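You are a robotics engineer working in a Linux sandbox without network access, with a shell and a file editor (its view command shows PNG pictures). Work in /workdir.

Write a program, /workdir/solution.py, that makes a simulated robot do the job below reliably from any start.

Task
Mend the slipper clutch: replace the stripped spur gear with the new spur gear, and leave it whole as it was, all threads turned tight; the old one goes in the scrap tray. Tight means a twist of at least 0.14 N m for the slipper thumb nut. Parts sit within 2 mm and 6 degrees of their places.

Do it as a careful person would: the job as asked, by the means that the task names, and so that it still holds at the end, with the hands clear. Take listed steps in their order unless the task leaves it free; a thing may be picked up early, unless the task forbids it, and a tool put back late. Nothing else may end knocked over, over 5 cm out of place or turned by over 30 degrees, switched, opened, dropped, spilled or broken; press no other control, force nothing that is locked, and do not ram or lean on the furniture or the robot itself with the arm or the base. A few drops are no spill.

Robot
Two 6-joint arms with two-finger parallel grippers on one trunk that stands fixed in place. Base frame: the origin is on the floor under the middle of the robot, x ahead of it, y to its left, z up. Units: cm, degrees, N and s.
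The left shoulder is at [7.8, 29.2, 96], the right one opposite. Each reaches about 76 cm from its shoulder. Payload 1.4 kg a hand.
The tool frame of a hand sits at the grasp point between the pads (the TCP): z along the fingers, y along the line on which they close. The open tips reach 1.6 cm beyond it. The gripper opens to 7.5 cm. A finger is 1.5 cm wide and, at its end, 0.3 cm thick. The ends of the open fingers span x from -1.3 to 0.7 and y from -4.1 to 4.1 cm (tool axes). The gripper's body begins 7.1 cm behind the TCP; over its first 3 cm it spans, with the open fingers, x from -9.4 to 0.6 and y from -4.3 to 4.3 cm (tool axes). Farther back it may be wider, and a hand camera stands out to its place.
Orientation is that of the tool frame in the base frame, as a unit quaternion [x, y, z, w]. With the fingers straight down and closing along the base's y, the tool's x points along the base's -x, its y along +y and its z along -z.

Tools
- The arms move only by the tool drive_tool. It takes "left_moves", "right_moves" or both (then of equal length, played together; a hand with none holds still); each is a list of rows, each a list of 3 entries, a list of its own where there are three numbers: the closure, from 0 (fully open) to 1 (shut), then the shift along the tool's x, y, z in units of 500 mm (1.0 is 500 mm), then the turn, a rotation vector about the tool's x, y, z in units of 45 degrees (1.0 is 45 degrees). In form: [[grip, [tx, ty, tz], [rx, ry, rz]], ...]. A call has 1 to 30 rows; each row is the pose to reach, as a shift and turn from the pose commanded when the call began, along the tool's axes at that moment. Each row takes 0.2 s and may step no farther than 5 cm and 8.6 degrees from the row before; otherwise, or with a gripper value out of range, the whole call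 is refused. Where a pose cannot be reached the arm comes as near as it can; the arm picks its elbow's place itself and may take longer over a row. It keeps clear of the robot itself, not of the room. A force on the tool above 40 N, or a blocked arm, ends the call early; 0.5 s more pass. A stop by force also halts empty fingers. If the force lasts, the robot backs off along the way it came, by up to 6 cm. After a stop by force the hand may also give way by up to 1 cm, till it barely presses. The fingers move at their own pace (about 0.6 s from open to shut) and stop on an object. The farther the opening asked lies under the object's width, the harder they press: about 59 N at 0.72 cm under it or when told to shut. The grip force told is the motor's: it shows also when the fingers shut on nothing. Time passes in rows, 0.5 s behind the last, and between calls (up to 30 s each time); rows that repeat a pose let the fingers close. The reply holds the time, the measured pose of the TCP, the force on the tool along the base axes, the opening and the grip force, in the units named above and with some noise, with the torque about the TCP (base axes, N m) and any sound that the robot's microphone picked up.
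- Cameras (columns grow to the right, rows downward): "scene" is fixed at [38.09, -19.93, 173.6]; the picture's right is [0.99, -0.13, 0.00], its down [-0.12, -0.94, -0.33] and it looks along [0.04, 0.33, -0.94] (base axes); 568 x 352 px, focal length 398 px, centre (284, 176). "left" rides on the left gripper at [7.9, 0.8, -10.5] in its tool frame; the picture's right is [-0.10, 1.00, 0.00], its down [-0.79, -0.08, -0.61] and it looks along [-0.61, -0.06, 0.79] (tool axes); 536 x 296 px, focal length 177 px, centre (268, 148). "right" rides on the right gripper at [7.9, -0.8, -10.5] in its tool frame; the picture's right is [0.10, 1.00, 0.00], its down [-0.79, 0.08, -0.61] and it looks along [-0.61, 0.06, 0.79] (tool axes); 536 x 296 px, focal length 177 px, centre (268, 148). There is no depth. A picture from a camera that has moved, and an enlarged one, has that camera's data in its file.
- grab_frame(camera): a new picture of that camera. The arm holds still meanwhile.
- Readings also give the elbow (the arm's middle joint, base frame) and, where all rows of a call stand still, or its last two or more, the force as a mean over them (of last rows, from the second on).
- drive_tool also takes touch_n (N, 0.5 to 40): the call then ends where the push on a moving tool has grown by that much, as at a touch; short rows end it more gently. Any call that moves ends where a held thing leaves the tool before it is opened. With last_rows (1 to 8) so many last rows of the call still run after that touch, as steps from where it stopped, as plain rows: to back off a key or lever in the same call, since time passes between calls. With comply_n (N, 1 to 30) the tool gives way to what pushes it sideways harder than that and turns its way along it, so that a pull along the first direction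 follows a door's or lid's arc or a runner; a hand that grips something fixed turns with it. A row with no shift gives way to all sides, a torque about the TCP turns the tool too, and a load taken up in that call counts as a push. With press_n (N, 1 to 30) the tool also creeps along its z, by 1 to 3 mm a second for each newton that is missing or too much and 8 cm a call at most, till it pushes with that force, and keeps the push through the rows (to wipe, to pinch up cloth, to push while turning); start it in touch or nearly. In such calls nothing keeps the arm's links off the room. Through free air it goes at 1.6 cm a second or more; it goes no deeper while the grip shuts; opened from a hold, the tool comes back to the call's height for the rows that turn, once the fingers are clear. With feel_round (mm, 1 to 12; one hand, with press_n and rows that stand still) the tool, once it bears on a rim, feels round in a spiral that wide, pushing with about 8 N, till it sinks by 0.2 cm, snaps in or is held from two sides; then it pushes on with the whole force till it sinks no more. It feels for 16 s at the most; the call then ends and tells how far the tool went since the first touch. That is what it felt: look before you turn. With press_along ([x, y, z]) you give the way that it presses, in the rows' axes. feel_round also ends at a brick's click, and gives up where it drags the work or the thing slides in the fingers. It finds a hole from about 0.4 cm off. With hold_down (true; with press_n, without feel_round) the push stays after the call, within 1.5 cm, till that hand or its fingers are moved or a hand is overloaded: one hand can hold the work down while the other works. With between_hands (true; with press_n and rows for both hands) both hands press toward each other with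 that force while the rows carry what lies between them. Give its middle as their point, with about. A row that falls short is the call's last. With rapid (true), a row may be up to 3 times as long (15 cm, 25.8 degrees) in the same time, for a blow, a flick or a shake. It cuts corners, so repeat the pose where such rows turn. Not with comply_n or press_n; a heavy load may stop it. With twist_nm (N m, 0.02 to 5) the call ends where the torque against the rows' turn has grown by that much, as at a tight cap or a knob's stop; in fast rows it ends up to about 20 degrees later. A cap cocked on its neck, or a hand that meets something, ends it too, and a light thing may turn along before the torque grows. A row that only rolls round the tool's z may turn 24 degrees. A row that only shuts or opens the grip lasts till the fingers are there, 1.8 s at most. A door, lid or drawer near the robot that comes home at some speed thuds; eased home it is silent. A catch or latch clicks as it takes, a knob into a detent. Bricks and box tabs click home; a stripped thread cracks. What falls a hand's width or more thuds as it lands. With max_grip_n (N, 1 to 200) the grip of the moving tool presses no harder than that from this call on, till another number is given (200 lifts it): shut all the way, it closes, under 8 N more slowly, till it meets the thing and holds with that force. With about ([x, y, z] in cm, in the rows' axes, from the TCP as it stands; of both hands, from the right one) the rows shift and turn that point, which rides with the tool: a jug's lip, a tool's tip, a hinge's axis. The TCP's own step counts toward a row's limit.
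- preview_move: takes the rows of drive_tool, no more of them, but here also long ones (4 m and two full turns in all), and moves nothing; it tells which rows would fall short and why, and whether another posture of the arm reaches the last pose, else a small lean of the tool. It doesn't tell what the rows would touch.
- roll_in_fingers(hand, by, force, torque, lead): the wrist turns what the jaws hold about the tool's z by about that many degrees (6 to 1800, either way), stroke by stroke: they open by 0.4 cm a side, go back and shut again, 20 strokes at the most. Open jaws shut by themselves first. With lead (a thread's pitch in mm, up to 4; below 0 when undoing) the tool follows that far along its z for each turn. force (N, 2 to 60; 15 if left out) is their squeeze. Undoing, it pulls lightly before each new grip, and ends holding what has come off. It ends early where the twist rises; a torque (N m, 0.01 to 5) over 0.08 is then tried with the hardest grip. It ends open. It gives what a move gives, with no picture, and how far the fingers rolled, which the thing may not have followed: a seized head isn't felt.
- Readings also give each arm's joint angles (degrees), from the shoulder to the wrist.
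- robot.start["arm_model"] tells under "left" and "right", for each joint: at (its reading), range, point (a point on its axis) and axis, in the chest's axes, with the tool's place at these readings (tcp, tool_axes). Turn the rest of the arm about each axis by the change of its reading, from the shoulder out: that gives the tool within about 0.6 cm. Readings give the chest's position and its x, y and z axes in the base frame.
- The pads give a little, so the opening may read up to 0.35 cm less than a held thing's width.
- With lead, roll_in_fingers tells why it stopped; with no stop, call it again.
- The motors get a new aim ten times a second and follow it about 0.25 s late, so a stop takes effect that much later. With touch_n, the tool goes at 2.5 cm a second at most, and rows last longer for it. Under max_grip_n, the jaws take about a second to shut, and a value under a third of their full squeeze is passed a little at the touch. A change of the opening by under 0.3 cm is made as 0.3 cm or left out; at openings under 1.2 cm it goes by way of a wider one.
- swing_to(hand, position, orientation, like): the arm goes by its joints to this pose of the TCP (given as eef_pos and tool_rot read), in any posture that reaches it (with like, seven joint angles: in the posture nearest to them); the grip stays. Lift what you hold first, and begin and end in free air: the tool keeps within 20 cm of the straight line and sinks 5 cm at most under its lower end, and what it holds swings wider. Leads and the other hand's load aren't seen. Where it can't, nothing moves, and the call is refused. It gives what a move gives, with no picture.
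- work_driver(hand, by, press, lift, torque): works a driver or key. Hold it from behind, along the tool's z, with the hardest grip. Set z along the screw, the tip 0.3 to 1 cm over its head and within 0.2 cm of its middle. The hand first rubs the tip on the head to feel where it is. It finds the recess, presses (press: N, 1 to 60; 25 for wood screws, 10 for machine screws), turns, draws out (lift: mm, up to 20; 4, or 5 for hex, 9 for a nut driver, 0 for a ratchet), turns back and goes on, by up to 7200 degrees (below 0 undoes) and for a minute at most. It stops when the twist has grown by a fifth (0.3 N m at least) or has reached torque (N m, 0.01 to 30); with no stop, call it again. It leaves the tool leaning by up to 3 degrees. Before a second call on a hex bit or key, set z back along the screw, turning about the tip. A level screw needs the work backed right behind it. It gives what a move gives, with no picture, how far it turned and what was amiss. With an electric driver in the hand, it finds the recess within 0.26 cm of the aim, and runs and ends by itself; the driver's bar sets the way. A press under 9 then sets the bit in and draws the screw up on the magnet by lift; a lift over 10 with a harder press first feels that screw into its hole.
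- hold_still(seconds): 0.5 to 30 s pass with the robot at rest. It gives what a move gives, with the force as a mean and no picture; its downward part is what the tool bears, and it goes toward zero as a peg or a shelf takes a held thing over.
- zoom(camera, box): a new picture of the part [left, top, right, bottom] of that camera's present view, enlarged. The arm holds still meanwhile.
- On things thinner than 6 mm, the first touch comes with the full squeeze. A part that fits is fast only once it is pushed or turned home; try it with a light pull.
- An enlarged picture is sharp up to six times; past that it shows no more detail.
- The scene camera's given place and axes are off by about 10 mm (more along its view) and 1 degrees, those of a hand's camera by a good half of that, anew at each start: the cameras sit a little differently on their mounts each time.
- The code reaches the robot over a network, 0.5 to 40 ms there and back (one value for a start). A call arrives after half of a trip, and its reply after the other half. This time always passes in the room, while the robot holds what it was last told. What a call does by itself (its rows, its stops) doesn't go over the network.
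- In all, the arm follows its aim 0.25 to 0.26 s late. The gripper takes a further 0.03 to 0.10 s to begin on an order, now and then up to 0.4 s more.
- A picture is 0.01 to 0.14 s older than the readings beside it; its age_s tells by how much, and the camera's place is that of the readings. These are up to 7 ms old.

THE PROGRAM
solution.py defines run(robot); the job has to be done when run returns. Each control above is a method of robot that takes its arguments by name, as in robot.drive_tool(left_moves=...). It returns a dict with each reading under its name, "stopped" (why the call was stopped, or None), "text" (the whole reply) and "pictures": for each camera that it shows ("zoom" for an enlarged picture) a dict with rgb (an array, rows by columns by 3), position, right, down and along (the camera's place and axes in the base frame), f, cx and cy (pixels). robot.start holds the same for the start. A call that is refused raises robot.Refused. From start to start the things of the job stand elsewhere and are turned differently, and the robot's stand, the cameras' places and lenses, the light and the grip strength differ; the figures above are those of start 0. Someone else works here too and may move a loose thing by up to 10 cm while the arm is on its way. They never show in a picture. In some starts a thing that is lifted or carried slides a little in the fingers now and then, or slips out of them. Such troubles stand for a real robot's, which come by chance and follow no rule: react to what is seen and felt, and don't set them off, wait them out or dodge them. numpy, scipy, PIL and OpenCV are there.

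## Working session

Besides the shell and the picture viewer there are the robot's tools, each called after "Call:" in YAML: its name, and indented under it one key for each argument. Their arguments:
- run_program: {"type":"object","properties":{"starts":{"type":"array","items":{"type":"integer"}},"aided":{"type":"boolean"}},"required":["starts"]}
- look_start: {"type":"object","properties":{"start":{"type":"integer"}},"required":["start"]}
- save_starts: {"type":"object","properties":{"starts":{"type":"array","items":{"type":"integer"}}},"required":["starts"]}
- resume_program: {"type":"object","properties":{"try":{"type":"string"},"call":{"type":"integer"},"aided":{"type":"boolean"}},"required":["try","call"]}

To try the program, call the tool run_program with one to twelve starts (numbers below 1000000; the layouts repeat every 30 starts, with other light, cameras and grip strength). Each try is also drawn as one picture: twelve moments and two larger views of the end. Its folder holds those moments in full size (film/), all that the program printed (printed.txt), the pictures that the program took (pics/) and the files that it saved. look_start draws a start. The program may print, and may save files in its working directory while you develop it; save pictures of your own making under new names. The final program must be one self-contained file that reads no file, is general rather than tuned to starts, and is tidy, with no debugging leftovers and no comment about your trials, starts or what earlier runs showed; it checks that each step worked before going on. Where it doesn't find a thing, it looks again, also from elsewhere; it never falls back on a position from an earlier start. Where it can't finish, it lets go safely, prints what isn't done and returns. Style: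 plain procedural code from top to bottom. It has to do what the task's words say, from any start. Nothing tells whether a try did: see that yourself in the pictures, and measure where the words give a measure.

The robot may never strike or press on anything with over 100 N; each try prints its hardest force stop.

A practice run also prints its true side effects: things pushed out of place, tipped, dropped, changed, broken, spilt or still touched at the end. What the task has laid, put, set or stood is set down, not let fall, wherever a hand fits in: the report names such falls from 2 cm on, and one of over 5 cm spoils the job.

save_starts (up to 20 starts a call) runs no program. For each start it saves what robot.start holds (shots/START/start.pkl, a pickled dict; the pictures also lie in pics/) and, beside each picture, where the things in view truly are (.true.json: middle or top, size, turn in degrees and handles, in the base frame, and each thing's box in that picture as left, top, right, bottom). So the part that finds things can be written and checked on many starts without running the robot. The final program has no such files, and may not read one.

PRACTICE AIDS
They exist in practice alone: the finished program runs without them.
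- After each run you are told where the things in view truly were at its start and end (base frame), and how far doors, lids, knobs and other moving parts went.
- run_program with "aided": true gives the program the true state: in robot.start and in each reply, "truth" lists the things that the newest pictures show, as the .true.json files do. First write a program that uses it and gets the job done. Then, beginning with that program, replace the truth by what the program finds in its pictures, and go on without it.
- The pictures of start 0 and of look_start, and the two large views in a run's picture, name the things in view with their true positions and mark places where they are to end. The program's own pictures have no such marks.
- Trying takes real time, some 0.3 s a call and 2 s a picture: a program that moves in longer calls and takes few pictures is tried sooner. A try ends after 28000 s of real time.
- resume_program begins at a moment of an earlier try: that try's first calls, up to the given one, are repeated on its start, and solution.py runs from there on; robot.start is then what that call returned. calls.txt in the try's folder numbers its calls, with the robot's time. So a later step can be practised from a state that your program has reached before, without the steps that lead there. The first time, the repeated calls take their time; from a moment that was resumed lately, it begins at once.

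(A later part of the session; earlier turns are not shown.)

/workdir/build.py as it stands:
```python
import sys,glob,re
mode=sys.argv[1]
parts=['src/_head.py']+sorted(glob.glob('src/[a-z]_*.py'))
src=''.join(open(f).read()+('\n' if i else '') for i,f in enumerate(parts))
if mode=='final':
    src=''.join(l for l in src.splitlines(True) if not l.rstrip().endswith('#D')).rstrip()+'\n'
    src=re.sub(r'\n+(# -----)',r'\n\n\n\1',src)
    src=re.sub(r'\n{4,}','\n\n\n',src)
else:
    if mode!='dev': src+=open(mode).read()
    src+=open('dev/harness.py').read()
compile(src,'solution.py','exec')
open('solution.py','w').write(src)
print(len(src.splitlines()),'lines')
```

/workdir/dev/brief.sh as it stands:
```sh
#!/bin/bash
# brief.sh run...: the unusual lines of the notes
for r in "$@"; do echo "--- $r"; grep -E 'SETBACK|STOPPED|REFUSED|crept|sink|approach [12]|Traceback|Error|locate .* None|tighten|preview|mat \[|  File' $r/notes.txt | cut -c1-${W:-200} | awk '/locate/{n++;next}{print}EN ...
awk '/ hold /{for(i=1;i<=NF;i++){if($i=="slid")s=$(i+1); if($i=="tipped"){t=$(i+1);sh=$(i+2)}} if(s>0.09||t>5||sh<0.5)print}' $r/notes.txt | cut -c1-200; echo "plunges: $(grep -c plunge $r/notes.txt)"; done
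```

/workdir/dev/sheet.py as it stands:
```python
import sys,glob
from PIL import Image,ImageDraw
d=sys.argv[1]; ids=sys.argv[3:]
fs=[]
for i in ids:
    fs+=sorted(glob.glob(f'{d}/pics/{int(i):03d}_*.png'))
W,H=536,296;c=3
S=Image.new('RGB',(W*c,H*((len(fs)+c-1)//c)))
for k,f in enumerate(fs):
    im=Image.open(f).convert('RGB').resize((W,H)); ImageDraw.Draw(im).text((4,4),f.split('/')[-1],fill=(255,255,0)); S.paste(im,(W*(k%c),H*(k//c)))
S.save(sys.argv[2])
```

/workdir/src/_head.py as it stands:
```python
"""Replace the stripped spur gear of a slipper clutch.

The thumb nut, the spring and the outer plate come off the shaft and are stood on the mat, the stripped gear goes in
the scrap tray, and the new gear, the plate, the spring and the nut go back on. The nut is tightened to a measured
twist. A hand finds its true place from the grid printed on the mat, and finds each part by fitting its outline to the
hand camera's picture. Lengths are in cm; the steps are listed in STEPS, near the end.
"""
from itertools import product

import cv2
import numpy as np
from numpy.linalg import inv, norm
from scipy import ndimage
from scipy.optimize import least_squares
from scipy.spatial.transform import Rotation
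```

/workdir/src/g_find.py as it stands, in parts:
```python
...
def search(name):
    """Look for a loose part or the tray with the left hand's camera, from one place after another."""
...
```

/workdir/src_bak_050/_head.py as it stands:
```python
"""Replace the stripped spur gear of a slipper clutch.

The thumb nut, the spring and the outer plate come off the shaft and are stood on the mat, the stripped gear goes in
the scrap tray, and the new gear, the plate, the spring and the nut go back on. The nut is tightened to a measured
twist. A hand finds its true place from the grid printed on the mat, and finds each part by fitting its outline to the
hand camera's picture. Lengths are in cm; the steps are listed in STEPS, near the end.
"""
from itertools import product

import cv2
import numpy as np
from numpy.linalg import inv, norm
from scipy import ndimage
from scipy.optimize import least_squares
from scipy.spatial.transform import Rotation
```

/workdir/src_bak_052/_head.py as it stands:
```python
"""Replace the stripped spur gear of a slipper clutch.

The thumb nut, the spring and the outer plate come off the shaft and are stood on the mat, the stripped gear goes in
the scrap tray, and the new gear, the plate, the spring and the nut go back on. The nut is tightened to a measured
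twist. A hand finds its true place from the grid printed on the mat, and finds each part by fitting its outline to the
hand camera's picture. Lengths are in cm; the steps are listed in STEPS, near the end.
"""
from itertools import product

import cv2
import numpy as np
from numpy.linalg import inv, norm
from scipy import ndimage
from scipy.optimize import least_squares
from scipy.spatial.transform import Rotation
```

```bash
cd /workdir && sed -n '/screw the thumb nut tight/,$p' runs/054_start337/notes.txt | grep -v "reset\|locate" | cut -c1-170; echo; sed -n '/screw the thumb nut tight/,$p' runs/054_start339/notes.txt | grep "stroke\|seated\|tighten" | cut -c1-150
```

```text
[305] t=440.4 ===== screw the thumb nut tight
[311] t=447.5 loose nut [-10.111  -7.358  -0.   ] 0.0 0.83 <nut [-10.04, -7.35, 0.5] y137 t0>
[313] t=450.8 approach 0 [0.027 0.019 0.038]
[314] t=452.1 closed nut 1.96 <nut [-10.04, -7.35, 0.6] y137 t0>
[316] t=452.1 grip fit [ 0.005  0.002 -0.   ] 0.9777777777777777
[318] t=453.9 hold nut [-0.047 -0.     1.874] slid 0.01 tipped 0.7 0.92 [-10.054  -7.232   3.201] <nut [-9.97, -7.28, 3.7] y137 t0>
[323] t=458.8 hold nut [-0.047 -0.     1.874] slid 0.019 tipped 0.4 0.92 [-0.015  0.851 13.355] <nut [0.0, 0.85, 13.9] y133 t0>
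[323] t=458.8 on shaft plate [0.012 0.993 7.3  ] 0.61 <plate [-0.0, 0.99, 7.9] y-46 t0>
[326] t=461.6 line [-0.092 -0.087] False
[327] t=463.0 line [ 0.032 -0.079] False
[328] t=464.3 line [-0.149  0.008] False
[329] t=465.6 line [-0.12  -0.055] False
[330] t=467.1 line [-0.073 -0.11 ] False
[331] t=468.4 line [-0.096  0.038] False
[332] t=469.7 line [0.073 0.038] False
[333] t=471.0 line [-0.084  0.032] False
[334] t=472.3 line [-0.014 -0.012] False
[335] t=472.3 line [-0.024 -0.036] True
[338] t=474.1 hold nut [-0.047 -0.     1.874] slid 0.021 tipped 1.5 0.94 [-0.068  0.983 10.384] <nut [-0.0, 0.99, 10.9] y133 t0>
[338] t=474.1 plunge [-0.08  -0.009 -0.326] [ 0.5 -0.5  1.8] <nut [-0.0, 0.99, 10.9] y133 t0>
[339] t=475.0 seated nut [-0.03   0.944 10.414] <nut [-0.0, 0.99, 10.9] y132 t0> <trans [-2.4, 0.99, 5.4] y-45 t0>
[342] t=479.8 stroke 68 False 0.06 <nut [-0.0, 0.99, 10.9] y63 t0>
[344] t=485.4 back [-0.057  0.047 -0.103] <nut [-0.0, 0.99, 10.9] y63 t0> <trans [-2.4, 0.99, 5.3] y-45 t0>
[346] t=495.7 stroke 212 False 0.08 <nut [-0.0, 0.99, 10.9] y-81 t0>
[348] t=501.3 back [ 0.024 -0.179 -0.032] <nut [-0.0, 0.99, 10.9] y-81 t0> <trans [-2.4, 0.99, 5.3] y-45 t0>
[350] t=510.2 stroke 356 False 0.06 <nut [0.07, 1.06, 10.9] y135 t0>
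[352] t=515.9 back [-0.064 -0.033 -0.022] <nut [-0.0, 0.99, 10.8] y135 t0> <trans [-2.4, 0.99, 5.3] y-45 t0>
[354] t=524.2 stroke 499 False 0.07 <nut [0.07, 1.06, 10.8] y-10 t0>
[356] t=529.9 back [0.061 0.094 0.002] <nut [-0.0, 0.99, 10.8] y-10 t0> <trans [-2.4, 0.99, 5.3] y-45 t0>
[358] t=539.5 stroke 643 False 0.07 <nut [0.07, 1.06, 10.8] y-154 t0>
[360] t=545.2 back [-0.003  0.101  0.037] <nut [-0.0, 0.99, 10.8] y-154 t0> <trans [-2.4, 0.99, 5.3] y-45 t0>
[362] t=555.0 stroke 787 False 0.06 <nut [0.07, 1.06, 10.7] y62 t0>
[364] t=560.7 back [-0.09  -0.077 -0.035] <nut [-0.0, 0.99, 10.7] y62 t0> <trans [-2.4, 0.99, 5.3] y-45 t0>
[366] t=569.0 stroke 930 False 0.13 <nut [0.07, 1.06, 10.7] y-82 t0>
[368] t=574.6 back [ 0.083  0.028 -0.048] <nut [-0.0, 0.99, 10.7] y-82 t0> <trans [-2.4, 0.99, 5.3] y-45 t0>
[370] t=584.3 stroke 1073 False 0.06 <nut [-0.0, 0.99, 10.6] y134 t0>
[372] t=590.0 back [-0.019 -0.064  0.069] <nut [-0.0, 0.99, 10.6] y134 t0> <trans [-2.4, 0.99, 5.3] y-45 t0>
[374] t=599.7 stroke 1217 False 0.02 <nut [-0.0, 0.99, 10.6] y-10 t0>
[376] t=605.3 back [-0.036  0.024 -0.082] <nut [-0.0, 0.99, 10.6] y-10 t0> <trans [-2.4, 0.99, 5.3] y-45 t0>
[378] t=614.8 stroke 1361 False 0.04 <nut [0.07, 1.06, 10.6] y-154 t0>
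[380] t=620.5 back [-0.02  -0.037 -0.011] <nut [-0.0, 0.99, 10.6] y-154 t0> <trans [-2.4, 0.99, 5.3] y-45 t0>
[382] t=630.9 stroke 1505 False 0.06 <nut [-0.0, 0.99, 10.5] y62 t0>
[384] t=636.6 back [0.055 0.113 0.02 ] <nut [-0.0, 0.99, 10.5] y62 t0> <trans [-2.4, 0.99, 5.3] y-45 t0>
[386] t=644.6 stroke 1648 False 0.04 <nut [0.07, 1.06, 10.5] y-82 t0>
[388] t=650.3 back [0.038 0.021 0.044] <nut [-0.0, 0.99, 10.5] y-82 t0> <trans [-2.4, 0.99, 5.3] y-45 t0>
[390] t=660.1 stroke 1792 False 0.11 <nut [0.07, 1.06, 10.4] y134 t0>
[392] t=665.9 back [-0.14  -0.087 -0.105] <nut [0.07, 1.06, 10.4] y134 t0> <trans [-2.33, 1.06, 5.3] y-45 t0>
[394] t=674.9 stroke 1935 False 0.03 <nut [0.07, 1.06, 10.4] y-10 t0>
[396] t=680.5 back [0.113 0.068 0.069] <nut [0.07, 1.06, 10.4] y-10 t0> <trans [-2.33, 1.06, 5.3] y-45 t0>
[398] t=689.6 stroke 2079 False 0.05 <nut [0.07, 1.06, 10.4] y-154 t0>
[400] t=695.3 back [-0.119 -0.009  0.016] <nut [-0.0, 0.99, 10.4] y-154 t0> <trans [-2.4, 0.99, 5.3] y-45 t0>
[402] t=704.2 stroke 2191 True -0.04 <nut [-0.0, 0.99, 10.3] y94 t0>
[404] t=709.1 back [ 0.135 -0.088  0.067] <nut [-0.0, 0.99, 10.3] y94 t0> <trans [-2.4, 0.99, 5.3] y-45 t0>
[414] t=718.6 tighten 0.06 [0.12 0.24 0.18 0.25 0.15 0.28 0.3  0.31 0.29] <nut [0.07, 1.06, 10.3] y84 t0> <trans [-2.33, 1.06, 5.3] y-45 t0>
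[418] t=721.0 on shaft plate [0.018 1.096 7.3  ] 0.64 <plate [0.07, 1.06, 7.9] y-50 t0>
[418] t=721.0 on shaft nut [0.013 1.029 9.75 ] 0.69 <nut [0.07, 1.06, 10.3] y84 t0>
[418] t=721.0 height nut -0.07 0.0

[317] t=432.1 seated nut [ 0.054  0.993 10.36 ] <nut [0.07, 0.92, 10.9] y10 t0> <trans [-2.4, 0.99, 5.4] y-45 t0>
[320] t=437.6 stroke 76 False 0.07 <nut [-0.0, 0.99, 10.9] y-65 t0>
[324] t=452.4 stroke 220 False 0.06 <nut [-0.0, 0.99, 10.9] y153 t0>
[328] t=467.6 stroke 363 False 0.04 <nut [0.07, 0.92, 10.8] y15 t0>
[332] t=482.5 stroke 506 False 0.03 <nut [0.07, 0.92, 10.8] y-128 t0>
[336] t=498.8 stroke 650 False 0.04 <nut [-0.0, 0.99, 10.8] y89 t0>
[340] t=514.0 stroke 793 False 0.05 <nut [0.07, 0.92, 10.7] y-55 t0>
[344] t=529.1 stroke 937 False 0.06 <nut [0.07, 0.92, 10.7] y161 t0>
[348] t=542.4 stroke 1080 False 0.1 <nut [0.07, 0.92, 10.6] y18 t0>
[352] t=556.3 stroke 1223 False 0.12 <nut [0.07, 0.92, 10.6] y-126 t0>
[356] t=572.5 stroke 1367 False 0.09 <nut [0.07, 0.92, 10.6] y90 t0>
[360] t=588.1 stroke 1510 False 0.06 <nut [0.07, 0.92, 10.5] y-54 t0>
[364] t=601.4 stroke 1654 False 0.04 <nut [0.07, 1.06, 10.5] y162 t0>
[368] t=617.3 stroke 1797 False 0.04 <nut [0.14, 0.99, 10.4] y18 t0>
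[372] t=633.9 stroke 1940 False 0.1 <nut [0.07, 0.92, 10.4] y-126 t0>
[376] t=648.5 stroke 2083 False 0.1 <nut [0.0, 1.13, 10.4] y90 t0>
[380] t=661.6 stroke 2194 True -0.07 <nut [0.0, 0.99, 10.3] y-22 t0>
[394] t=678.1 tighten 0.06 [0.14 0.18 0.21 0.19 0.14 0.26 0.16 0.1  0.26 0.39 0.39] <nut [-0.07, 1.06, 10.3] y-36 t0> <trans [-2.47, 1.06, 5.3] y-45 t
```

```bash
cd /workdir && python3 - <<'EOF'
import re,glob,collections,numpy as np
S=collections.defaultdict(list);H=collections.defaultdict(list)
for f in glob.glob('runs/05[24]_*/notes.txt')+glob.glob('runs/04[58]_*/notes.txt'):
    for l in open(f):
        m=re.search(r'on shaft ([a-z ]+) \[(.*?)\] ([\d.]+)',l)
        if m: S[m[1]].append((float(m[3]),f[5:17]))
        m=re.search(r'height ([a-z ]+) (-?[\d.]+) ([\d.]+)',l)
        if m: H[m[1]].append((abs(float(m[2])),float(m[3]),f[5:17]))
for k,v in S.items(): print(k,len(v),sorted(v)[:5])
for k,v in H.items(): print(k,len(v),sorted(v)[-3:],sorted(x[1] for x in v)[-3:])
EOF
W=200 dev/brief.sh runs/054_* | grep -v "sink\|approach\|blind locates: 0\|plunges: [45]\|mat \[\|tighten"; python3 dev/sheet.py runs/053_start335 pics/m.png 194 195 208
```

```text
plate 438 [(0.21, '045_start222'), (0.22, '045_start222'), (0.22, '045_start222'), (0.24, '045_start222'), (0.24, '045_start222')]
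nut 85 [(0.58, '048_start310'), (0.62, '048_start302'), (0.66, '048_start303'), (0.67, '045_start241'), (0.68, '045_start241')]
spring 85 [(0.57, '054_start342'), (0.59, '045_start224'), (0.6, '048_start300'), (0.6, '054_start343'), (0.61, '048_start306')]
old gear 93 [(0.15, '045_start222'), (0.21, '045_start222'), (0.21, '045_start222'), (0.21, '045_start222'), (0.21, '045_start222')]
shaft 137 [(0.0, '045_start222'), (0.0, '045_start222'), (0.0, '045_start222'), (0.0, '045_start222'), (0.0, '045_start222')]
new gear 132 [(0.52, '048_start307'), (0.69, '054_start337'), (0.72, '045_start241'), (0.73, '048_start310'), (0.74, '048_start300')]
nut 85 [(0.07, 0.02, '054_start343'), (0.07, 0.03, '054_start342'), (0.08, 0.02, '052_start322')] [0.04, 0.04, 0.04]
spring 85 [(0.14, 0.01, '054_start343'), (0.15, 0.03, '054_start336'), (0.18, 0.03, '045_start224')] [0.08, 0.08, 0.08]
plate 86 [(0.1, 0.0, '052_start321'), (0.1, 0.01, '054_start335'), (0.1, 0.02, '048_start307')] [0.04, 0.04, 0.05]
old gear 43 [(0.04, 0.03, '054_start336'), (0.06, 0.01, '052_start323'), (0.07, 0.01, '052_start317')] [0.03, 0.03, 0.04]
new gear 43 [(0.04, 0.03, '052_start322'), (0.06, 0.01, '048_start300'), (0.06, 0.03, '052_start316')] [0.03, 0.03, 0.03]
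--- runs/054_start331
[187] t=316.4 SETBACK the new gear is not where it was <new gear [17.04, -7.57, 0.4] y129 t0>
--- runs/054_start335
[221] t=360.0 SETBACK the plate is not where it was <plate [-19.52, -2.83, 0.6] y-40 t0>
[102] t=226.7 hold nut [0.067 0.    1.841] slid 0.188 tipped 0.2 0.88 [-6.723 -8.827  2.295] <nut [-6.72, -8.84, 2.6] y-32 t0>
--- runs/054_start336
--- runs/054_start337
--- runs/054_start338
[318] t=465.4 SETBACK the spring is not where it was 
plunges: 6
--- runs/054_start339
--- runs/054_start340
--- runs/054_start341
--- runs/054_start342
--- runs/054_start343
[183] t=306.0 SETBACK the new gear is not where it was <new gear [12.59, -7.5, 0.4] y-133 t0>
--- runs/054_start344
[229] t=358.7 hold plate [ 0.379 -0.     2.288] slid 0.136 tipped 0.9 0.7 [ 0.    1.06 13.26] <plate [-0.07, 1.06, 13.7] y-35 t0>
--- runs/054_start345
[164] t=298.1 hold old gear [0.104 0.    1.608] slid 0.024 tipped 0.7 0.48 [-0.09   1.059 11.791] <old gear [-0.0, 1.13, 12.1] y-45 t0>
```

View /workdir/pics/m.png

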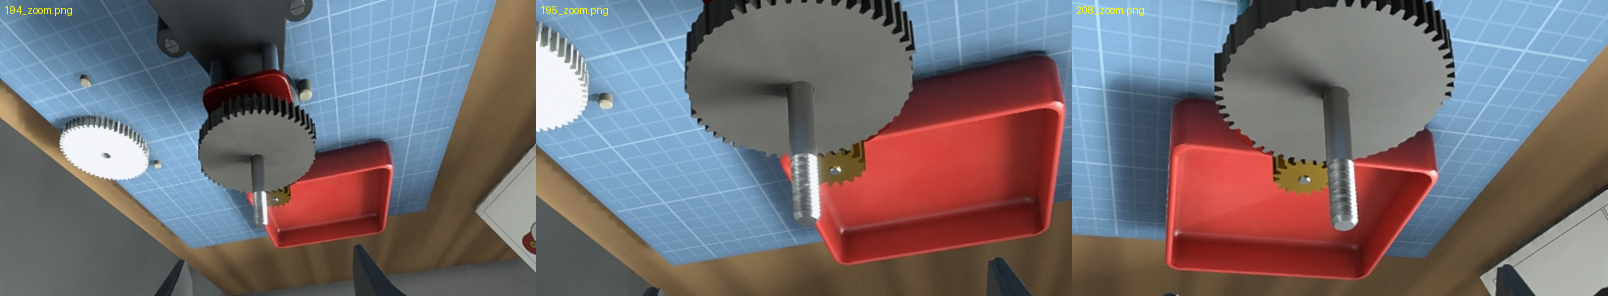

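Call:
run_program:
  starts: [346,347,348,349,350,351,352,353,354,355,356,357]
  aided: true

```text
start 346: the program ran to its end; ended at 687 s after 396 calls; force stops 0; side effects: none; picture: runs/055_start346/film.png
truly, at the start (base frame, cm): new spur gear middle [46.7, 16.6, 77.0], turned 33.0 degrees; outer slipper plate middle [41.5, 9.7, 84.5], turned -45.0 degrees; slipper thumb nut middle [41.5, 9.7, 86.9], turned -45.0 degrees; stripped spur gear middle [41.5, 9.7, 83.5], turned -45.0 degrees; scrap tray top [53.5, 0.5, 77.0], turned -45.0 degrees; transmission middle [39.8, 11.4, 81.9], turned -45.0 degrees; repair board middle [40.8, 9.0, 76.2], turned -45.0 degrees; slipper leaflet middle [61.6, 29.0, 88.3], turned -52.0 degrees; scrap tray middle [53.5, 0.5, 77.8], turned -45.0 degrees
truly, at the end (base frame, cm): new spur gear middle [41.5, 9.7, 83.5], turned 35.0 degrees; outer slipper plate middle [41.5, 9.7, 84.5], turned -69.0 degrees; slipper spring middle [41.5, 9.7, 85.7], turned -52.0 degrees; slipper thumb nut middle [41.5, 9.7, 86.9], turned -48.0 degrees; stripped spur gear middle [53.6, 0.5, 77.4], turned -65.0 degrees; scrap tray top [53.5, 0.5, 77.0], turned -45.0 degrees; transmission middle [39.8, 11.4, 81.9], turned -45.0 degrees; repair board middle [40.8, 9.0, 76.2], turned -45.0 degrees; slipper leaflet middle [61.6, 29.0, 88.3], turned -52.0 degrees
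The nut holds against a twist of 0.28 N m.

start 347: the program ran to its end; ended at 699 s after 402 calls; force stops 0; side effects: none; picture: runs/055_start347/film.png
truly, at the start (base frame, cm): new spur gear middle [47.0, -9.3, 76.7], turned 45.0 degrees; outer slipper plate middle [48.6, 9.7, 84.5], turned -45.0 degrees; slipper thumb nut middle [48.6, 9.7, 86.9], turned -45.0 degrees; stripped spur gear middle [48.6, 9.7, 83.5], turned -45.0 degrees; scrap tray top [60.6, 0.5, 77.0], turned -45.0 degrees; transmission middle [46.9, 11.4, 81.9], turned -45.0 degrees; repair board middle [47.9, 9.0, 76.2], turned -45.0 degrees; scrap tray middle [60.6, 0.5, 77.8], turned -45.0 degrees
truly, at the end (base frame, cm): new spur gear middle [48.6, 9.7, 83.5], turned 88.0 degrees; outer slipper plate middle [48.6, 9.7, 84.5], turned -48.0 degrees; slipper spring middle [48.6, 9.7, 85.7], turned -49.0 degrees; slipper thumb nut middle [48.6, 9.7, 86.9], turned -28.0 degrees; stripped spur gear middle [60.2, 0.6, 77.4], turned -15.0 degrees; scrap tray top [60.6, 0.5, 77.0], turned -45.0 degrees; transmission middle [46.9, 11.4, 81.9], turned -45.0 degrees; repair board middle [47.9, 9.0, 76.2], turned -45.0 degrees
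The nut holds against a twist of 0.25 N m.

start 348: the program ran to its end; ended at 853 s after 446 calls; force stops 0; side effects: none; picture: runs/055_start348/film.png
truly, at the start (base frame, cm): inner slipper plate middle [45.0, -0.9, 82.7], turned -45.0 degrees; new spur gear middle [50.1, 6.2, 77.0], turned -173.0 degrees; outer slipper plate middle [45.0, -0.9, 84.5], turned -45.0 degrees; slipper thumb nut middle [45.0, -0.9, 86.9], turned -45.0 degrees; stripped spur gear middle [45.0, -0.9, 83.5], turned -45.0 degrees; scrap tray top [49.1, -18.0, 77.0], turned 125.0 degrees; transmission middle [43.3, 0.8, 81.9], turned -45.0 degrees; scrap tray middle [49.1, -18.0, 77.8], turned 125.0 degrees; repair board middle [44.3, -1.6, 76.2], turned -45.0 degrees
truly, at the end (base frame, cm): inner slipper plate middle [45.1, -0.9, 82.7], turned -46.0 degrees; new spur gear middle [45.1, -0.9, 83.5], turned 179.0 degrees; outer slipper plate middle [45.1, -0.9, 84.5], turned -45.0 degrees; slipper spring middle [45.1, -0.9, 85.7], turned -53.0 degrees; slipper thumb nut middle [45.0, -0.9, 86.9], turned -37.0 degrees; stripped spur gear middle [47.8, -16.4, 77.4], turned -45.0 degrees; scrap tray top [49.1, -18.0, 77.0], turned 125.0 degrees; transmission middle [43.3, 0.8, 81.9], turned -45.0 degrees
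The nut holds against a twist of 0.27 N m.

start 349: the program ran to its end; ended at 693 s after 395 calls; force stops 0; side effects: none; picture: runs/055_start349/film.png
truly, at the start (base frame, cm): new spur gear middle [33.0, 0.2, 77.0], turned 55.0 degrees; outer slipper plate middle [38.0, 13.2, 84.5], turned -45.0 degrees; slipper thumb nut middle [38.0, 13.2, 86.9], turned -45.0 degrees; stripped spur gear middle [38.0, 13.2, 83.5], turned -45.0 degrees; scrap tray top [50.0, 4.0, 77.0], turned -45.0 degrees; transmission middle [36.3, 14.9, 81.9], turned -45.0 degrees; repair board middle [37.3, 12.5, 76.2], turned -45.0 degrees; scrap tray middle [50.0, 4.0, 77.8], turned -45.0 degrees; slipper leaflet middle [58.9, 36.9, 88.3], turned -58.0 degrees
truly, at the end (base frame, cm): new spur gear middle [38.0, 13.2, 83.5], turned 46.0 degrees; outer slipper plate middle [38.0, 13.2, 84.5], turned -46.0 degrees; slipper spring middle [38.0, 13.2, 85.7], turned -48.0 degrees; slipper thumb nut middle [38.0, 13.2, 86.9], turned -17.0 degrees; stripped spur gear middle [49.8, 3.9, 77.4], turned -25.0 degrees; scrap tray top [50.0, 4.0, 77.0], turned -45.0 degrees; transmission middle [36.3, 14.9, 81.9], turned -45.0 degrees; repair board middle [37.3, 12.5, 76.2], turned -45.0 degrees; slipper leaflet middle [58.9, 36.9, 88.3], turned -58.0 degrees
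The nut holds against a twist of 0.29 N m.

start 350: the program ran to its end; ended at 671 s after 389 calls; force stops 0; side effects: none; picture: runs/055_start350/film.png
truly, at the start (base frame, cm): new spur gear middle [51.2, 1.1, 77.0], turned 149.0 degrees; outer slipper plate middle [48.6, 16.8, 84.5], turned -45.0 degrees; slipper thumb nut middle [48.6, 16.8, 86.9], turned -45.0 degrees; stripped spur gear middle [48.6, 16.8, 83.5], turned -45.0 degrees; scrap tray top [60.6, 7.6, 77.0], turned -45.0 degrees; transmission middle [46.9, 18.5, 81.9], turned -45.0 degrees; repair board middle [47.9, 16.1, 76.2], turned -45.0 degrees; slipper leaflet middle [65.4, 40.3, 88.3], turned -30.0 degrees; scrap tray middle [60.6, 7.6, 77.8], turned -45.0 degrees
truly, at the end (base frame, cm): new spur gear middle [48.6, 16.7, 83.5], turned 156.0 degrees; outer slipper plate middle [48.6, 16.7, 84.5], turned -50.0 degrees; slipper spring middle [48.6, 16.7, 85.7], turned -40.0 degrees; slipper thumb nut middle [48.6, 16.8, 86.9], turned -68.0 degrees; stripped spur gear middle [60.2, 7.4, 77.4], turned -2.0 degrees; scrap tray top [60.6, 7.6, 77.0], turned -45.0 degrees; transmission middle [46.9, 18.5, 81.9], turned -45.0 degrees; repair board middle [47.9, 16.1, 76.2], turned -45.0 degrees; slipper leaflet middle [65.4, 40.3, 88.3], turned -30.0 degrees
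The nut holds against a twist of 0.27 N m.

start 351: the program ran to its end; ended at 722 s after 396 calls; force stops 0; side effects: none; picture: runs/055_start351/film.png
truly, at the start (base frame, cm): inner slipper plate middle [52.1, 20.3, 82.7], turned -45.0 degrees; new spur gear middle [53.5, 4.2, 77.0], turned 149.0 degrees; outer slipper plate middle [52.1, 20.3, 84.5], turned -45.0 degrees; slipper thumb nut middle [52.1, 20.3, 86.9], turned -45.0 degrees; stripped spur gear middle [52.1, 20.3, 83.5], turned -45.0 degrees; scrap tray top [64.1, 11.1, 77.0], turned -45.0 degrees; transmission middle [50.4, 22.0, 81.9], turned -45.0 degrees; repair board middle [51.4, 19.6, 76.2], turned -45.0 degrees; scrap tray middle [64.1, 11.1, 77.8], turned -45.0 degrees
truly, at the end (base frame, cm): inner slipper plate middle [52.1, 20.3, 82.7], turned -46.0 degrees; new spur gear middle [52.1, 20.3, 83.5], turned 160.0 degrees; outer slipper plate middle [52.1, 20.3, 84.5], turned -50.0 degrees; slipper spring middle [52.1, 20.3, 85.7], turned -47.0 degrees; slipper thumb nut middle [52.1, 20.3, 86.9], turned -53.0 degrees; stripped spur gear middle [63.7, 11.3, 77.4], turned -15.0 degrees; scrap tray top [64.1, 11.1, 77.0], turned -45.0 degrees; transmission middle [50.4, 22.0, 81.9], turned -45.0 degrees; repair board middle [51.4, 19.6, 76.2], turned -45.0 degrees
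The nut holds against a twist of 0.28 N m.

start 352: the program ran to its end; ended at 737 s after 440 calls; force stops 0; side effects: none; picture: runs/055_start352/film.png
truly, at the start (base frame, cm): new spur gear middle [34.0, 13.6, 77.0], turned -123.0 degrees; outer slipper plate middle [45.0, 20.3, 84.5], turned -45.0 degrees; slipper thumb nut middle [45.0, 20.3, 86.9], turned -45.0 degrees; stripped spur gear middle [45.0, 20.3, 83.5], turned -45.0 degrees; scrap tray top [47.9, 2.1, 77.0], turned 47.0 degrees; transmission middle [43.3, 22.0, 81.9], turned -45.0 degrees; repair board middle [44.3, 19.6, 76.2], turned -45.0 degrees; scrap tray middle [47.9, 2.1, 77.8], turned 47.0 degrees; slipper leaflet middle [60.8, 42.3, 88.3], turned -36.0 degrees
truly, at the end (base frame, cm): new spur gear middle [45.1, 20.3, 83.5], turned -107.0 degrees; outer slipper plate middle [45.1, 20.3, 84.5], turned -9.0 degrees; slipper spring middle [45.1, 20.3, 85.7], turned -34.0 degrees; slipper thumb nut middle [45.1, 20.3, 86.9], turned -48.0 degrees; stripped spur gear middle [47.7, 2.2, 77.4], turned -65.0 degrees; scrap tray top [47.9, 2.1, 77.0], turned 47.0 degrees; transmission middle [43.4, 22.0, 81.9], turned -45.0 degrees; repair board middle [44.3, 19.6, 76.2], turned -45.0 degrees; slipper leaflet middle [60.8, 42.3, 88.3], turned -36.0 degrees; scrap tray middle [47.9, 2.1, 77.8], turned 47.0 degrees
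The nut holds against a twist of 0.27 N m.

start 353: the program ran to its end; ended at 720 s after 414 calls; force stops 0; side effects: none; picture: runs/055_start353/film.png
truly, at the start (base frame, cm): new spur gear middle [37.4, -6.7, 76.7], turned 164.0 degrees; outer slipper plate middle [45.0, 6.2, 84.5], turned -45.0 degrees; slipper thumb nut middle [45.0, 6.2, 86.9], turned -45.0 degrees; stripped spur gear middle [45.0, 6.2, 83.5], turned -45.0 degrees; scrap tray top [52.9, -4.9, 77.0], turned -42.0 degrees; transmission middle [43.3, 7.9, 81.9], turned -45.0 degrees; repair board middle [44.3, 5.4, 76.2], turned -45.0 degrees; scrap tray middle [52.9, -4.9, 77.8], turned -42.0 degrees; slipper leaflet middle [64.0, 32.5, 88.3], turned -32.0 degrees
truly, at the end (base frame, cm): inner slipper plate middle [45.1, 6.1, 82.7], turned -39.0 degrees; new spur gear middle [45.1, 6.1, 83.5], turned -124.0 degrees; outer slipper plate middle [45.1, 6.1, 84.5], turned -50.0 degrees; slipper spring middle [45.0, 6.2, 85.7], turned -45.0 degrees; slipper thumb nut middle [45.0, 6.1, 86.9], turned -47.0 degrees; stripped spur gear middle [53.6, -5.4, 77.4], turned -37.0 degrees; scrap tray top [52.9, -5.0, 77.0], turned -42.0 degrees; transmission middle [43.3, 7.9, 81.9], turned -45.0 degrees; repair board middle [44.3, 5.4, 76.2], turned -45.0 degrees; slipper leaflet middle [64.0, 32.5, 88.3], turned -32.0 degrees
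The nut holds against a twist of 0.29 N m.

start 354: the program ran to its end; ended at 745 s after 463 calls; force stops 0; side effects: none; picture: runs/055_start354/film.png
truly, at the start (base frame, cm): new spur gear middle [49.4, 1.0, 77.0], turned 22.0 degrees; outer slipper plate middle [48.6, 16.8, 84.5], turned -45.0 degrees; slipper thumb nut middle [48.6, 16.8, 86.9], turned -45.0 degrees; stripped spur gear middle [48.6, 16.8, 83.5], turned -45.0 degrees; scrap tray top [60.6, 7.6, 77.0], turned -45.0 degrees; transmission middle [46.9, 18.5, 81.9], turned -45.0 degrees; repair board middle [47.9, 16.1, 76.2], turned -45.0 degrees; scrap tray middle [60.6, 7.6, 77.8], turned -45.0 degrees
truly, at the end (base frame, cm): new spur gear middle [48.6, 16.7, 83.5], turned 39.0 degrees; outer slipper plate middle [48.6, 16.7, 84.5], turned -49.0 degrees; slipper spring middle [48.6, 16.7, 85.7], turned -38.0 degrees; slipper thumb nut middle [48.6, 16.7, 86.9], turned -57.0 degrees; stripped spur gear middle [60.4, 7.4, 77.4], turned -35.0 degrees; scrap tray top [60.6, 7.5, 77.0], turned -45.0 degrees; transmission middle [46.9, 18.4, 81.9], turned -45.0 degrees; repair board middle [47.9, 16.0, 76.2], turned -45.0 degrees
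Setback: the spring is not on its seat
Setback: the nut is not where it was
The nut holds against a twist of 0.28 N m.

start 355: the program ran to its end; ended at 733 s after 406 calls; force stops 0; side effects: none; picture: runs/055_start355/film.png
truly, at the start (base frame, cm): new spur gear middle [45.1, 3.9, 77.0], turned 14.0 degrees; outer slipper plate middle [52.1, 13.2, 84.5], turned -45.0 degrees; slipper thumb nut middle [52.1, 13.2, 86.9], turned -45.0 degrees; stripped spur gear middle [52.1, 13.2, 83.5], turned -45.0 degrees; scrap tray top [59.6, -1.9, 77.0], turned 135.0 degrees; transmission middle [50.4, 14.9, 81.9], turned -45.0 degrees; repair board middle [51.4, 12.5, 76.2], turned -45.0 degrees; scrap tray middle [59.6, -1.9, 77.8], turned 135.0 degrees
truly, at the end (base frame, cm): new spur gear middle [52.1, 13.2, 83.5], turned 36.0 degrees; outer slipper plate middle [52.1, 13.2, 84.5], turned -52.0 degrees; slipper spring middle [52.2, 13.2, 85.7], turned -43.0 degrees; slipper thumb nut middle [52.1, 13.2, 86.9], turned -57.0 degrees; stripped spur gear middle [59.1, -1.8, 77.4], turned -45.0 degrees; scrap tray top [59.6, -1.9, 77.0], turned 135.0 degrees; transmission middle [50.4, 15.0, 81.9], turned -45.0 degrees; repair board middle [51.4, 12.5, 76.2], turned -45.0 degrees
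The nut holds against a twist of 0.28 N m.

start 356: the program ran to its end; ended at 765 s after 443 calls; force stops 0; side effects: none; picture: runs/055_start356/film.png
truly, at the start (base frame, cm): inner slipper plate middle [45.0, 6.2, 82.7], turned -45.0 degrees; new spur gear middle [48.7, -12.7, 77.0], turned 121.0 degrees; outer slipper plate middle [45.0, 6.2, 84.5], turned -45.0 degrees; slipper thumb nut middle [45.0, 6.2, 86.9], turned -45.0 degrees; stripped spur gear middle [45.0, 6.2, 83.5], turned -45.0 degrees; scrap tray top [57.1, -3.0, 77.0], turned -45.0 degrees; transmission middle [43.3, 7.9, 81.9], turned -45.0 degrees; repair board middle [44.3, 5.4, 76.2], turned -45.0 degrees; scrap tray middle [57.1, -3.0, 77.8], turned -45.0 degrees
truly, at the end (base frame, cm): inner slipper plate middle [45.1, 6.1, 82.7], turned -47.0 degrees; new spur gear middle [45.1, 6.1, 83.5], turned 139.0 degrees; outer slipper plate middle [45.1, 6.2, 84.5], turned -49.0 degrees; slipper spring middle [45.1, 6.1, 85.7], turned -56.0 degrees; slipper thumb nut middle [45.1, 6.1, 86.9], turned -57.0 degrees; stripped spur gear middle [56.6, -3.0, 77.4], turned -25.0 degrees; scrap tray top [57.1, -3.1, 77.0], turned -45.0 degrees; transmission middle [43.4, 7.9, 81.9], turned -45.0 degrees; repair board middle [44.3, 5.4, 76.2], turned -45.0 degrees
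The nut holds against a twist of 0.28 N m.

start 357: the program ran to its end; ended at 741 s after 447 calls; force stops 0; side effects: none; picture: runs/055_start357/film.png
truly, at the start (base frame, cm): new spur gear middle [42.6, 0.1, 77.0], turned 13.0 degrees; outer slipper plate middle [48.6, 9.7, 84.5], turned -45.0 degrees; slipper thumb nut middle [48.6, 9.7, 86.9], turned -45.0 degrees; stripped spur gear middle [48.6, 9.7, 83.5], turned -45.0 degrees; scrap tray top [52.5, -8.8, 77.0], turned -150.0 degrees; transmission middle [46.9, 11.4, 81.9], turned -45.0 degrees; repair board middle [47.9, 9.0, 76.2], turned -45.0 degrees; scrap tray middle [52.5, -8.8, 77.8], turned -150.0 degrees
truly, at the end (base frame, cm): new spur gear middle [48.6, 9.7, 83.5], turned 25.0 degrees; outer slipper plate middle [48.6, 9.7, 84.5], turned -46.0 degrees; slipper spring middle [48.6, 9.6, 85.7], turned -45.0 degrees; slipper thumb nut middle [48.6, 9.7, 86.9], turned -62.0 degrees; stripped spur gear middle [52.4, -8.5, 77.4], turned -65.0 degrees; scrap tray top [52.5, -8.9, 77.0], turned -150.0 degrees; transmission middle [46.9, 11.4, 81.9], turned -45.0 degrees; repair board middle [47.9, 9.0, 76.2], turned -45.0 degrees
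The nut holds against a twist of 0.27 N m.
```

```bash
cd /workdir && sed -n '/put the stripped gear/,/put on the new gear/p' runs/055_start348/notes.txt | grep -v "reset\|locate" | cut -c1-170; echo; sed -n '/put the spring back/,/screw the thumb/p' runs/055_start354/notes.txt | grep -v "reset\|locate\|line" | cut -c1-170;  for r in 352 356 357; do echo $r $(grep -c " line " runs/055_start$r/notes.txt) $(grep -c plunge runs/055_start$r/notes.txt) $(grep -c approach runs/055_start$r/notes.txt); done
```

```text
[153] t=326.8 ===== put the stripped gear in the scrap tray
[159] t=331.5 on shaft shaft [-0.032  0.996 -0.   ] 0.63 <shaft [0.0, 0.99, 6.1] y-45 t0>
[159] t=331.5 on shaft old gear [-0.052  1.003  6.5  ] 0.68 <old gear [0.0, 0.99, 6.9] y-45 t0>
[159] t=331.5 height old gear -0.02 0.01
[161] t=336.2 approach 0 [ 0.02   0.189 -0.048]
[162] t=337.4 closed old gear 5.22 <old gear [0.07, 0.92, 7.0] y-44 t1>
[164] t=337.4 grip fit [ 0.256 -0.017  0.   ] 0.44565217391304346
[166] t=340.5 hold old gear [-0.119 -0.     1.848] slid 0.019 tipped 1.2 0.62 [ 0.066  1.137 11.771] <old gear [-0.07, 0.92, 12.2] y-44 t1>
[172] t=357.8 tray [ 15.117  -8.196 -10.52 ] 0.49 1.0 0.92 <tray [14.99, -8.2, 1.2] y125 t0>
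[172] t=357.8 tray [ 14.532  -8.091 -10.436] 0.55 0.82 0.82 <tray [14.99, -8.2, 1.2] y125 t0>
[175] t=359.4 hold old gear [-0.119 -0.     1.848] slid 0.02 tipped 1.2 0.65 [13.141 -8.307  2.746] <old gear [12.94, -8.27, 3.2] y-45 t4>
[176] t=361.8 down old gear [13.221 -8.056  0.663] [13.305 -8.179  0.581] <old gear [13.08, -7.99, 1.1] y-45 t4>
[181] t=365.0 loose old gear [12.896 -8.021  0.4  ] 0.0 0.46 <old gear [12.94, -7.99, 0.8] y-45 t0>
[181] t=365.0 ===== put on the new gear

[254] t=382.3 ===== put the spring back
[260] t=388.3 loose spring [-9.899  8.926  0.   ] 0.0 0.81 <spring [-9.9, 8.91, 0.6] y-28 t0>
[262] t=392.2 approach 0 [ 0.06  -0.036  0.155]
[263] t=393.3 closed spring 1.03 <spring [-9.9, 9.05, 0.7] y-28 t0>
[265] t=393.3 grip fit [0.091 0.06  0.   ] 0.7112676056338029
[267] t=395.4 hold spring [-0.056 -0.     1.922] slid 0.004 tipped 0.3 0.78 [-9.793  8.993  3.054] <spring [-9.9, 9.05, 3.7] y-28 t0>
[272] t=398.6 hold spring [-0.056 -0.     1.922] slid 0.002 tipped 1.3 0.76 [-0.087  1.029 13.509] <spring [-0.14, 0.99, 14.2] y-36 t0>
[272] t=398.6 on shaft plate [0.015 1.003 7.3  ] 0.67 <plate [0.0, 0.99, 7.9] y-46 t0>
[284] t=410.4 hold spring [-0.056 -0.     1.922] slid 0.006 tipped 0.8 0.74 [ 0.     0.956 10.063] <spring [-0.07, 0.92, 10.8] y-36 t1>
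[284] t=410.4 plunge [-0.014 -0.046 -0.647] [-4.4  1.5 -1.4] <spring [-0.07, 0.92, 10.8] y-36 t1>
[288] t=419.9 unjam [0.116 1.032 9.125] <spring [0.07, 1.06, 9.9] y-36 t1>
[291] t=427.0 unjam [0.063 1.141 9.176] <spring [0.07, 1.06, 9.9] y-36 t1>
[293] t=429.7 seated spring [0.226 0.969 9.33 ] <spring [0.07, 1.06, 10.0] y-36 t1> <trans [-2.4, 0.99, 5.3] y-45 t0>
[297] t=432.5 on shaft plate [0.029 0.989 7.3  ] 0.65 <plate [0.0, 0.99, 7.9] y-46 t0>
[297] t=432.5 on shaft spring [0.743 1.292 8.45 ] 0.6 <spring [0.07, 1.06, 9.8] y-37 t0>
[297] t=432.5 height spring 0.9 0.03
[297] t=432.5 on shaft spring [0.743 1.292 8.45 ] 0.6 <spring [0.07, 1.06, 9.8] y-37 t0>
[297] t=432.5 height spring 0.9 0.03
[297] t=432.5 on shaft spring [0.098 1.034 9.17 ] 0.72 <spring [0.07, 1.06, 9.8] y-37 t0>
[297] t=432.5 height spring 0.81 0.01
[297] t=432.5 SETBACK the spring is not on its seat <spring [0.07, 1.06, 9.8] y-37 t0>
[303] t=435.9 on shaft plate [0.031 0.986 7.3  ] 0.68 <plate [0.0, 0.99, 7.9] y-46 t0>
[303] t=435.9 on shaft spring [0.103 1.032 9.17 ] 0.72 <spring [0.07, 1.06, 9.8] y-37 t0>
[303] t=435.9 height spring 0.1 0.01
[309] t=438.8 on shaft plate [0.028 0.985 7.3  ] 0.66 <plate [0.0, 0.99, 7.9] y-46 t0>
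[309] t=438.8 on shaft spring [0.096 1.033 9.17 ] 0.79 <spring [0.07, 1.06, 9.8] y-37 t0>
[309] t=438.8 height spring 0.1 0.01
[311] t=442.2 approach 0 [-0.052 -0.09  -0.085]
[312] t=443.4 closed spring 1.03 <spring [0.07, 1.06, 9.9] y-35 t1>
[314] t=443.4 grip fit [0.048 0.041 0.   ] 0.7403846153846154
[316] t=445.6 hold spring [0.164 0.    2.155] slid 0.013 tipped 0.8 0.74 [ 0.01   1.214 12.083] <spring [0.07, 1.06, 12.7] y-35 t1>
[321] t=446.9 hold spring [0.164 0.    2.155] slid 0.007 tipped 0.5 0.71 [-0.013  0.969 13.266] <spring [0.0, 0.99, 13.9] y-35 t1>
[321] t=446.9 on shaft plate [0.031 0.987 7.3  ] 0.69 <plate [0.0, 0.99, 7.9] y-46 t0>
[329] t=453.2 hold spring [0.164 0.    2.155] slid 0.012 tipped 0.5 0.74 [-0.034  0.971 10.125] <spring [0.0, 0.99, 10.8] y-35 t2>
[329] t=453.2 plunge [-0.065 -0.016 -0.585] [ 0.7 -0.7  0.8] <spring [0.0, 0.99, 10.8] y-35 t2>
[331] t=456.2 seated spring [0.054 1.024 8.495] <spring [0.07, 0.92, 9.2] y-34 t0> <trans [-2.4, 0.99, 5.3] y-45 t0>
[335] t=459.1 on shaft plate [0.053 0.99  7.3  ] 0.6 <plate [0.0, 0.99, 7.9] y-46 t0>
[335] t=459.1 on shaft spring [0.095 0.959 8.45 ] 0.68 <spring [0.07, 0.92, 9.1] y-34 t0>
[335] t=459.1 height spring 0.03 0.05
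[335] t=459.1 ===== screw the thumb nut tight
352 53 5 11
356 53 5 9
357 47 5 13
```

```bash
cd /workdir && python3 build.py final && cmp solution.py solution_final_052.py && echo SAME && wc -l solution.py && python3 -m py_compile solution.py && echo compiled && grep -n -i "truth\|debug\|open(\|imwrite\|np.save\|pickle" solution.py | head -20; ls runs | tail -5
```

```text
1984 lines
SAME
1984 solution.py
compiled
055_start353
055_start354
055_start355
055_start356
055_start357
```

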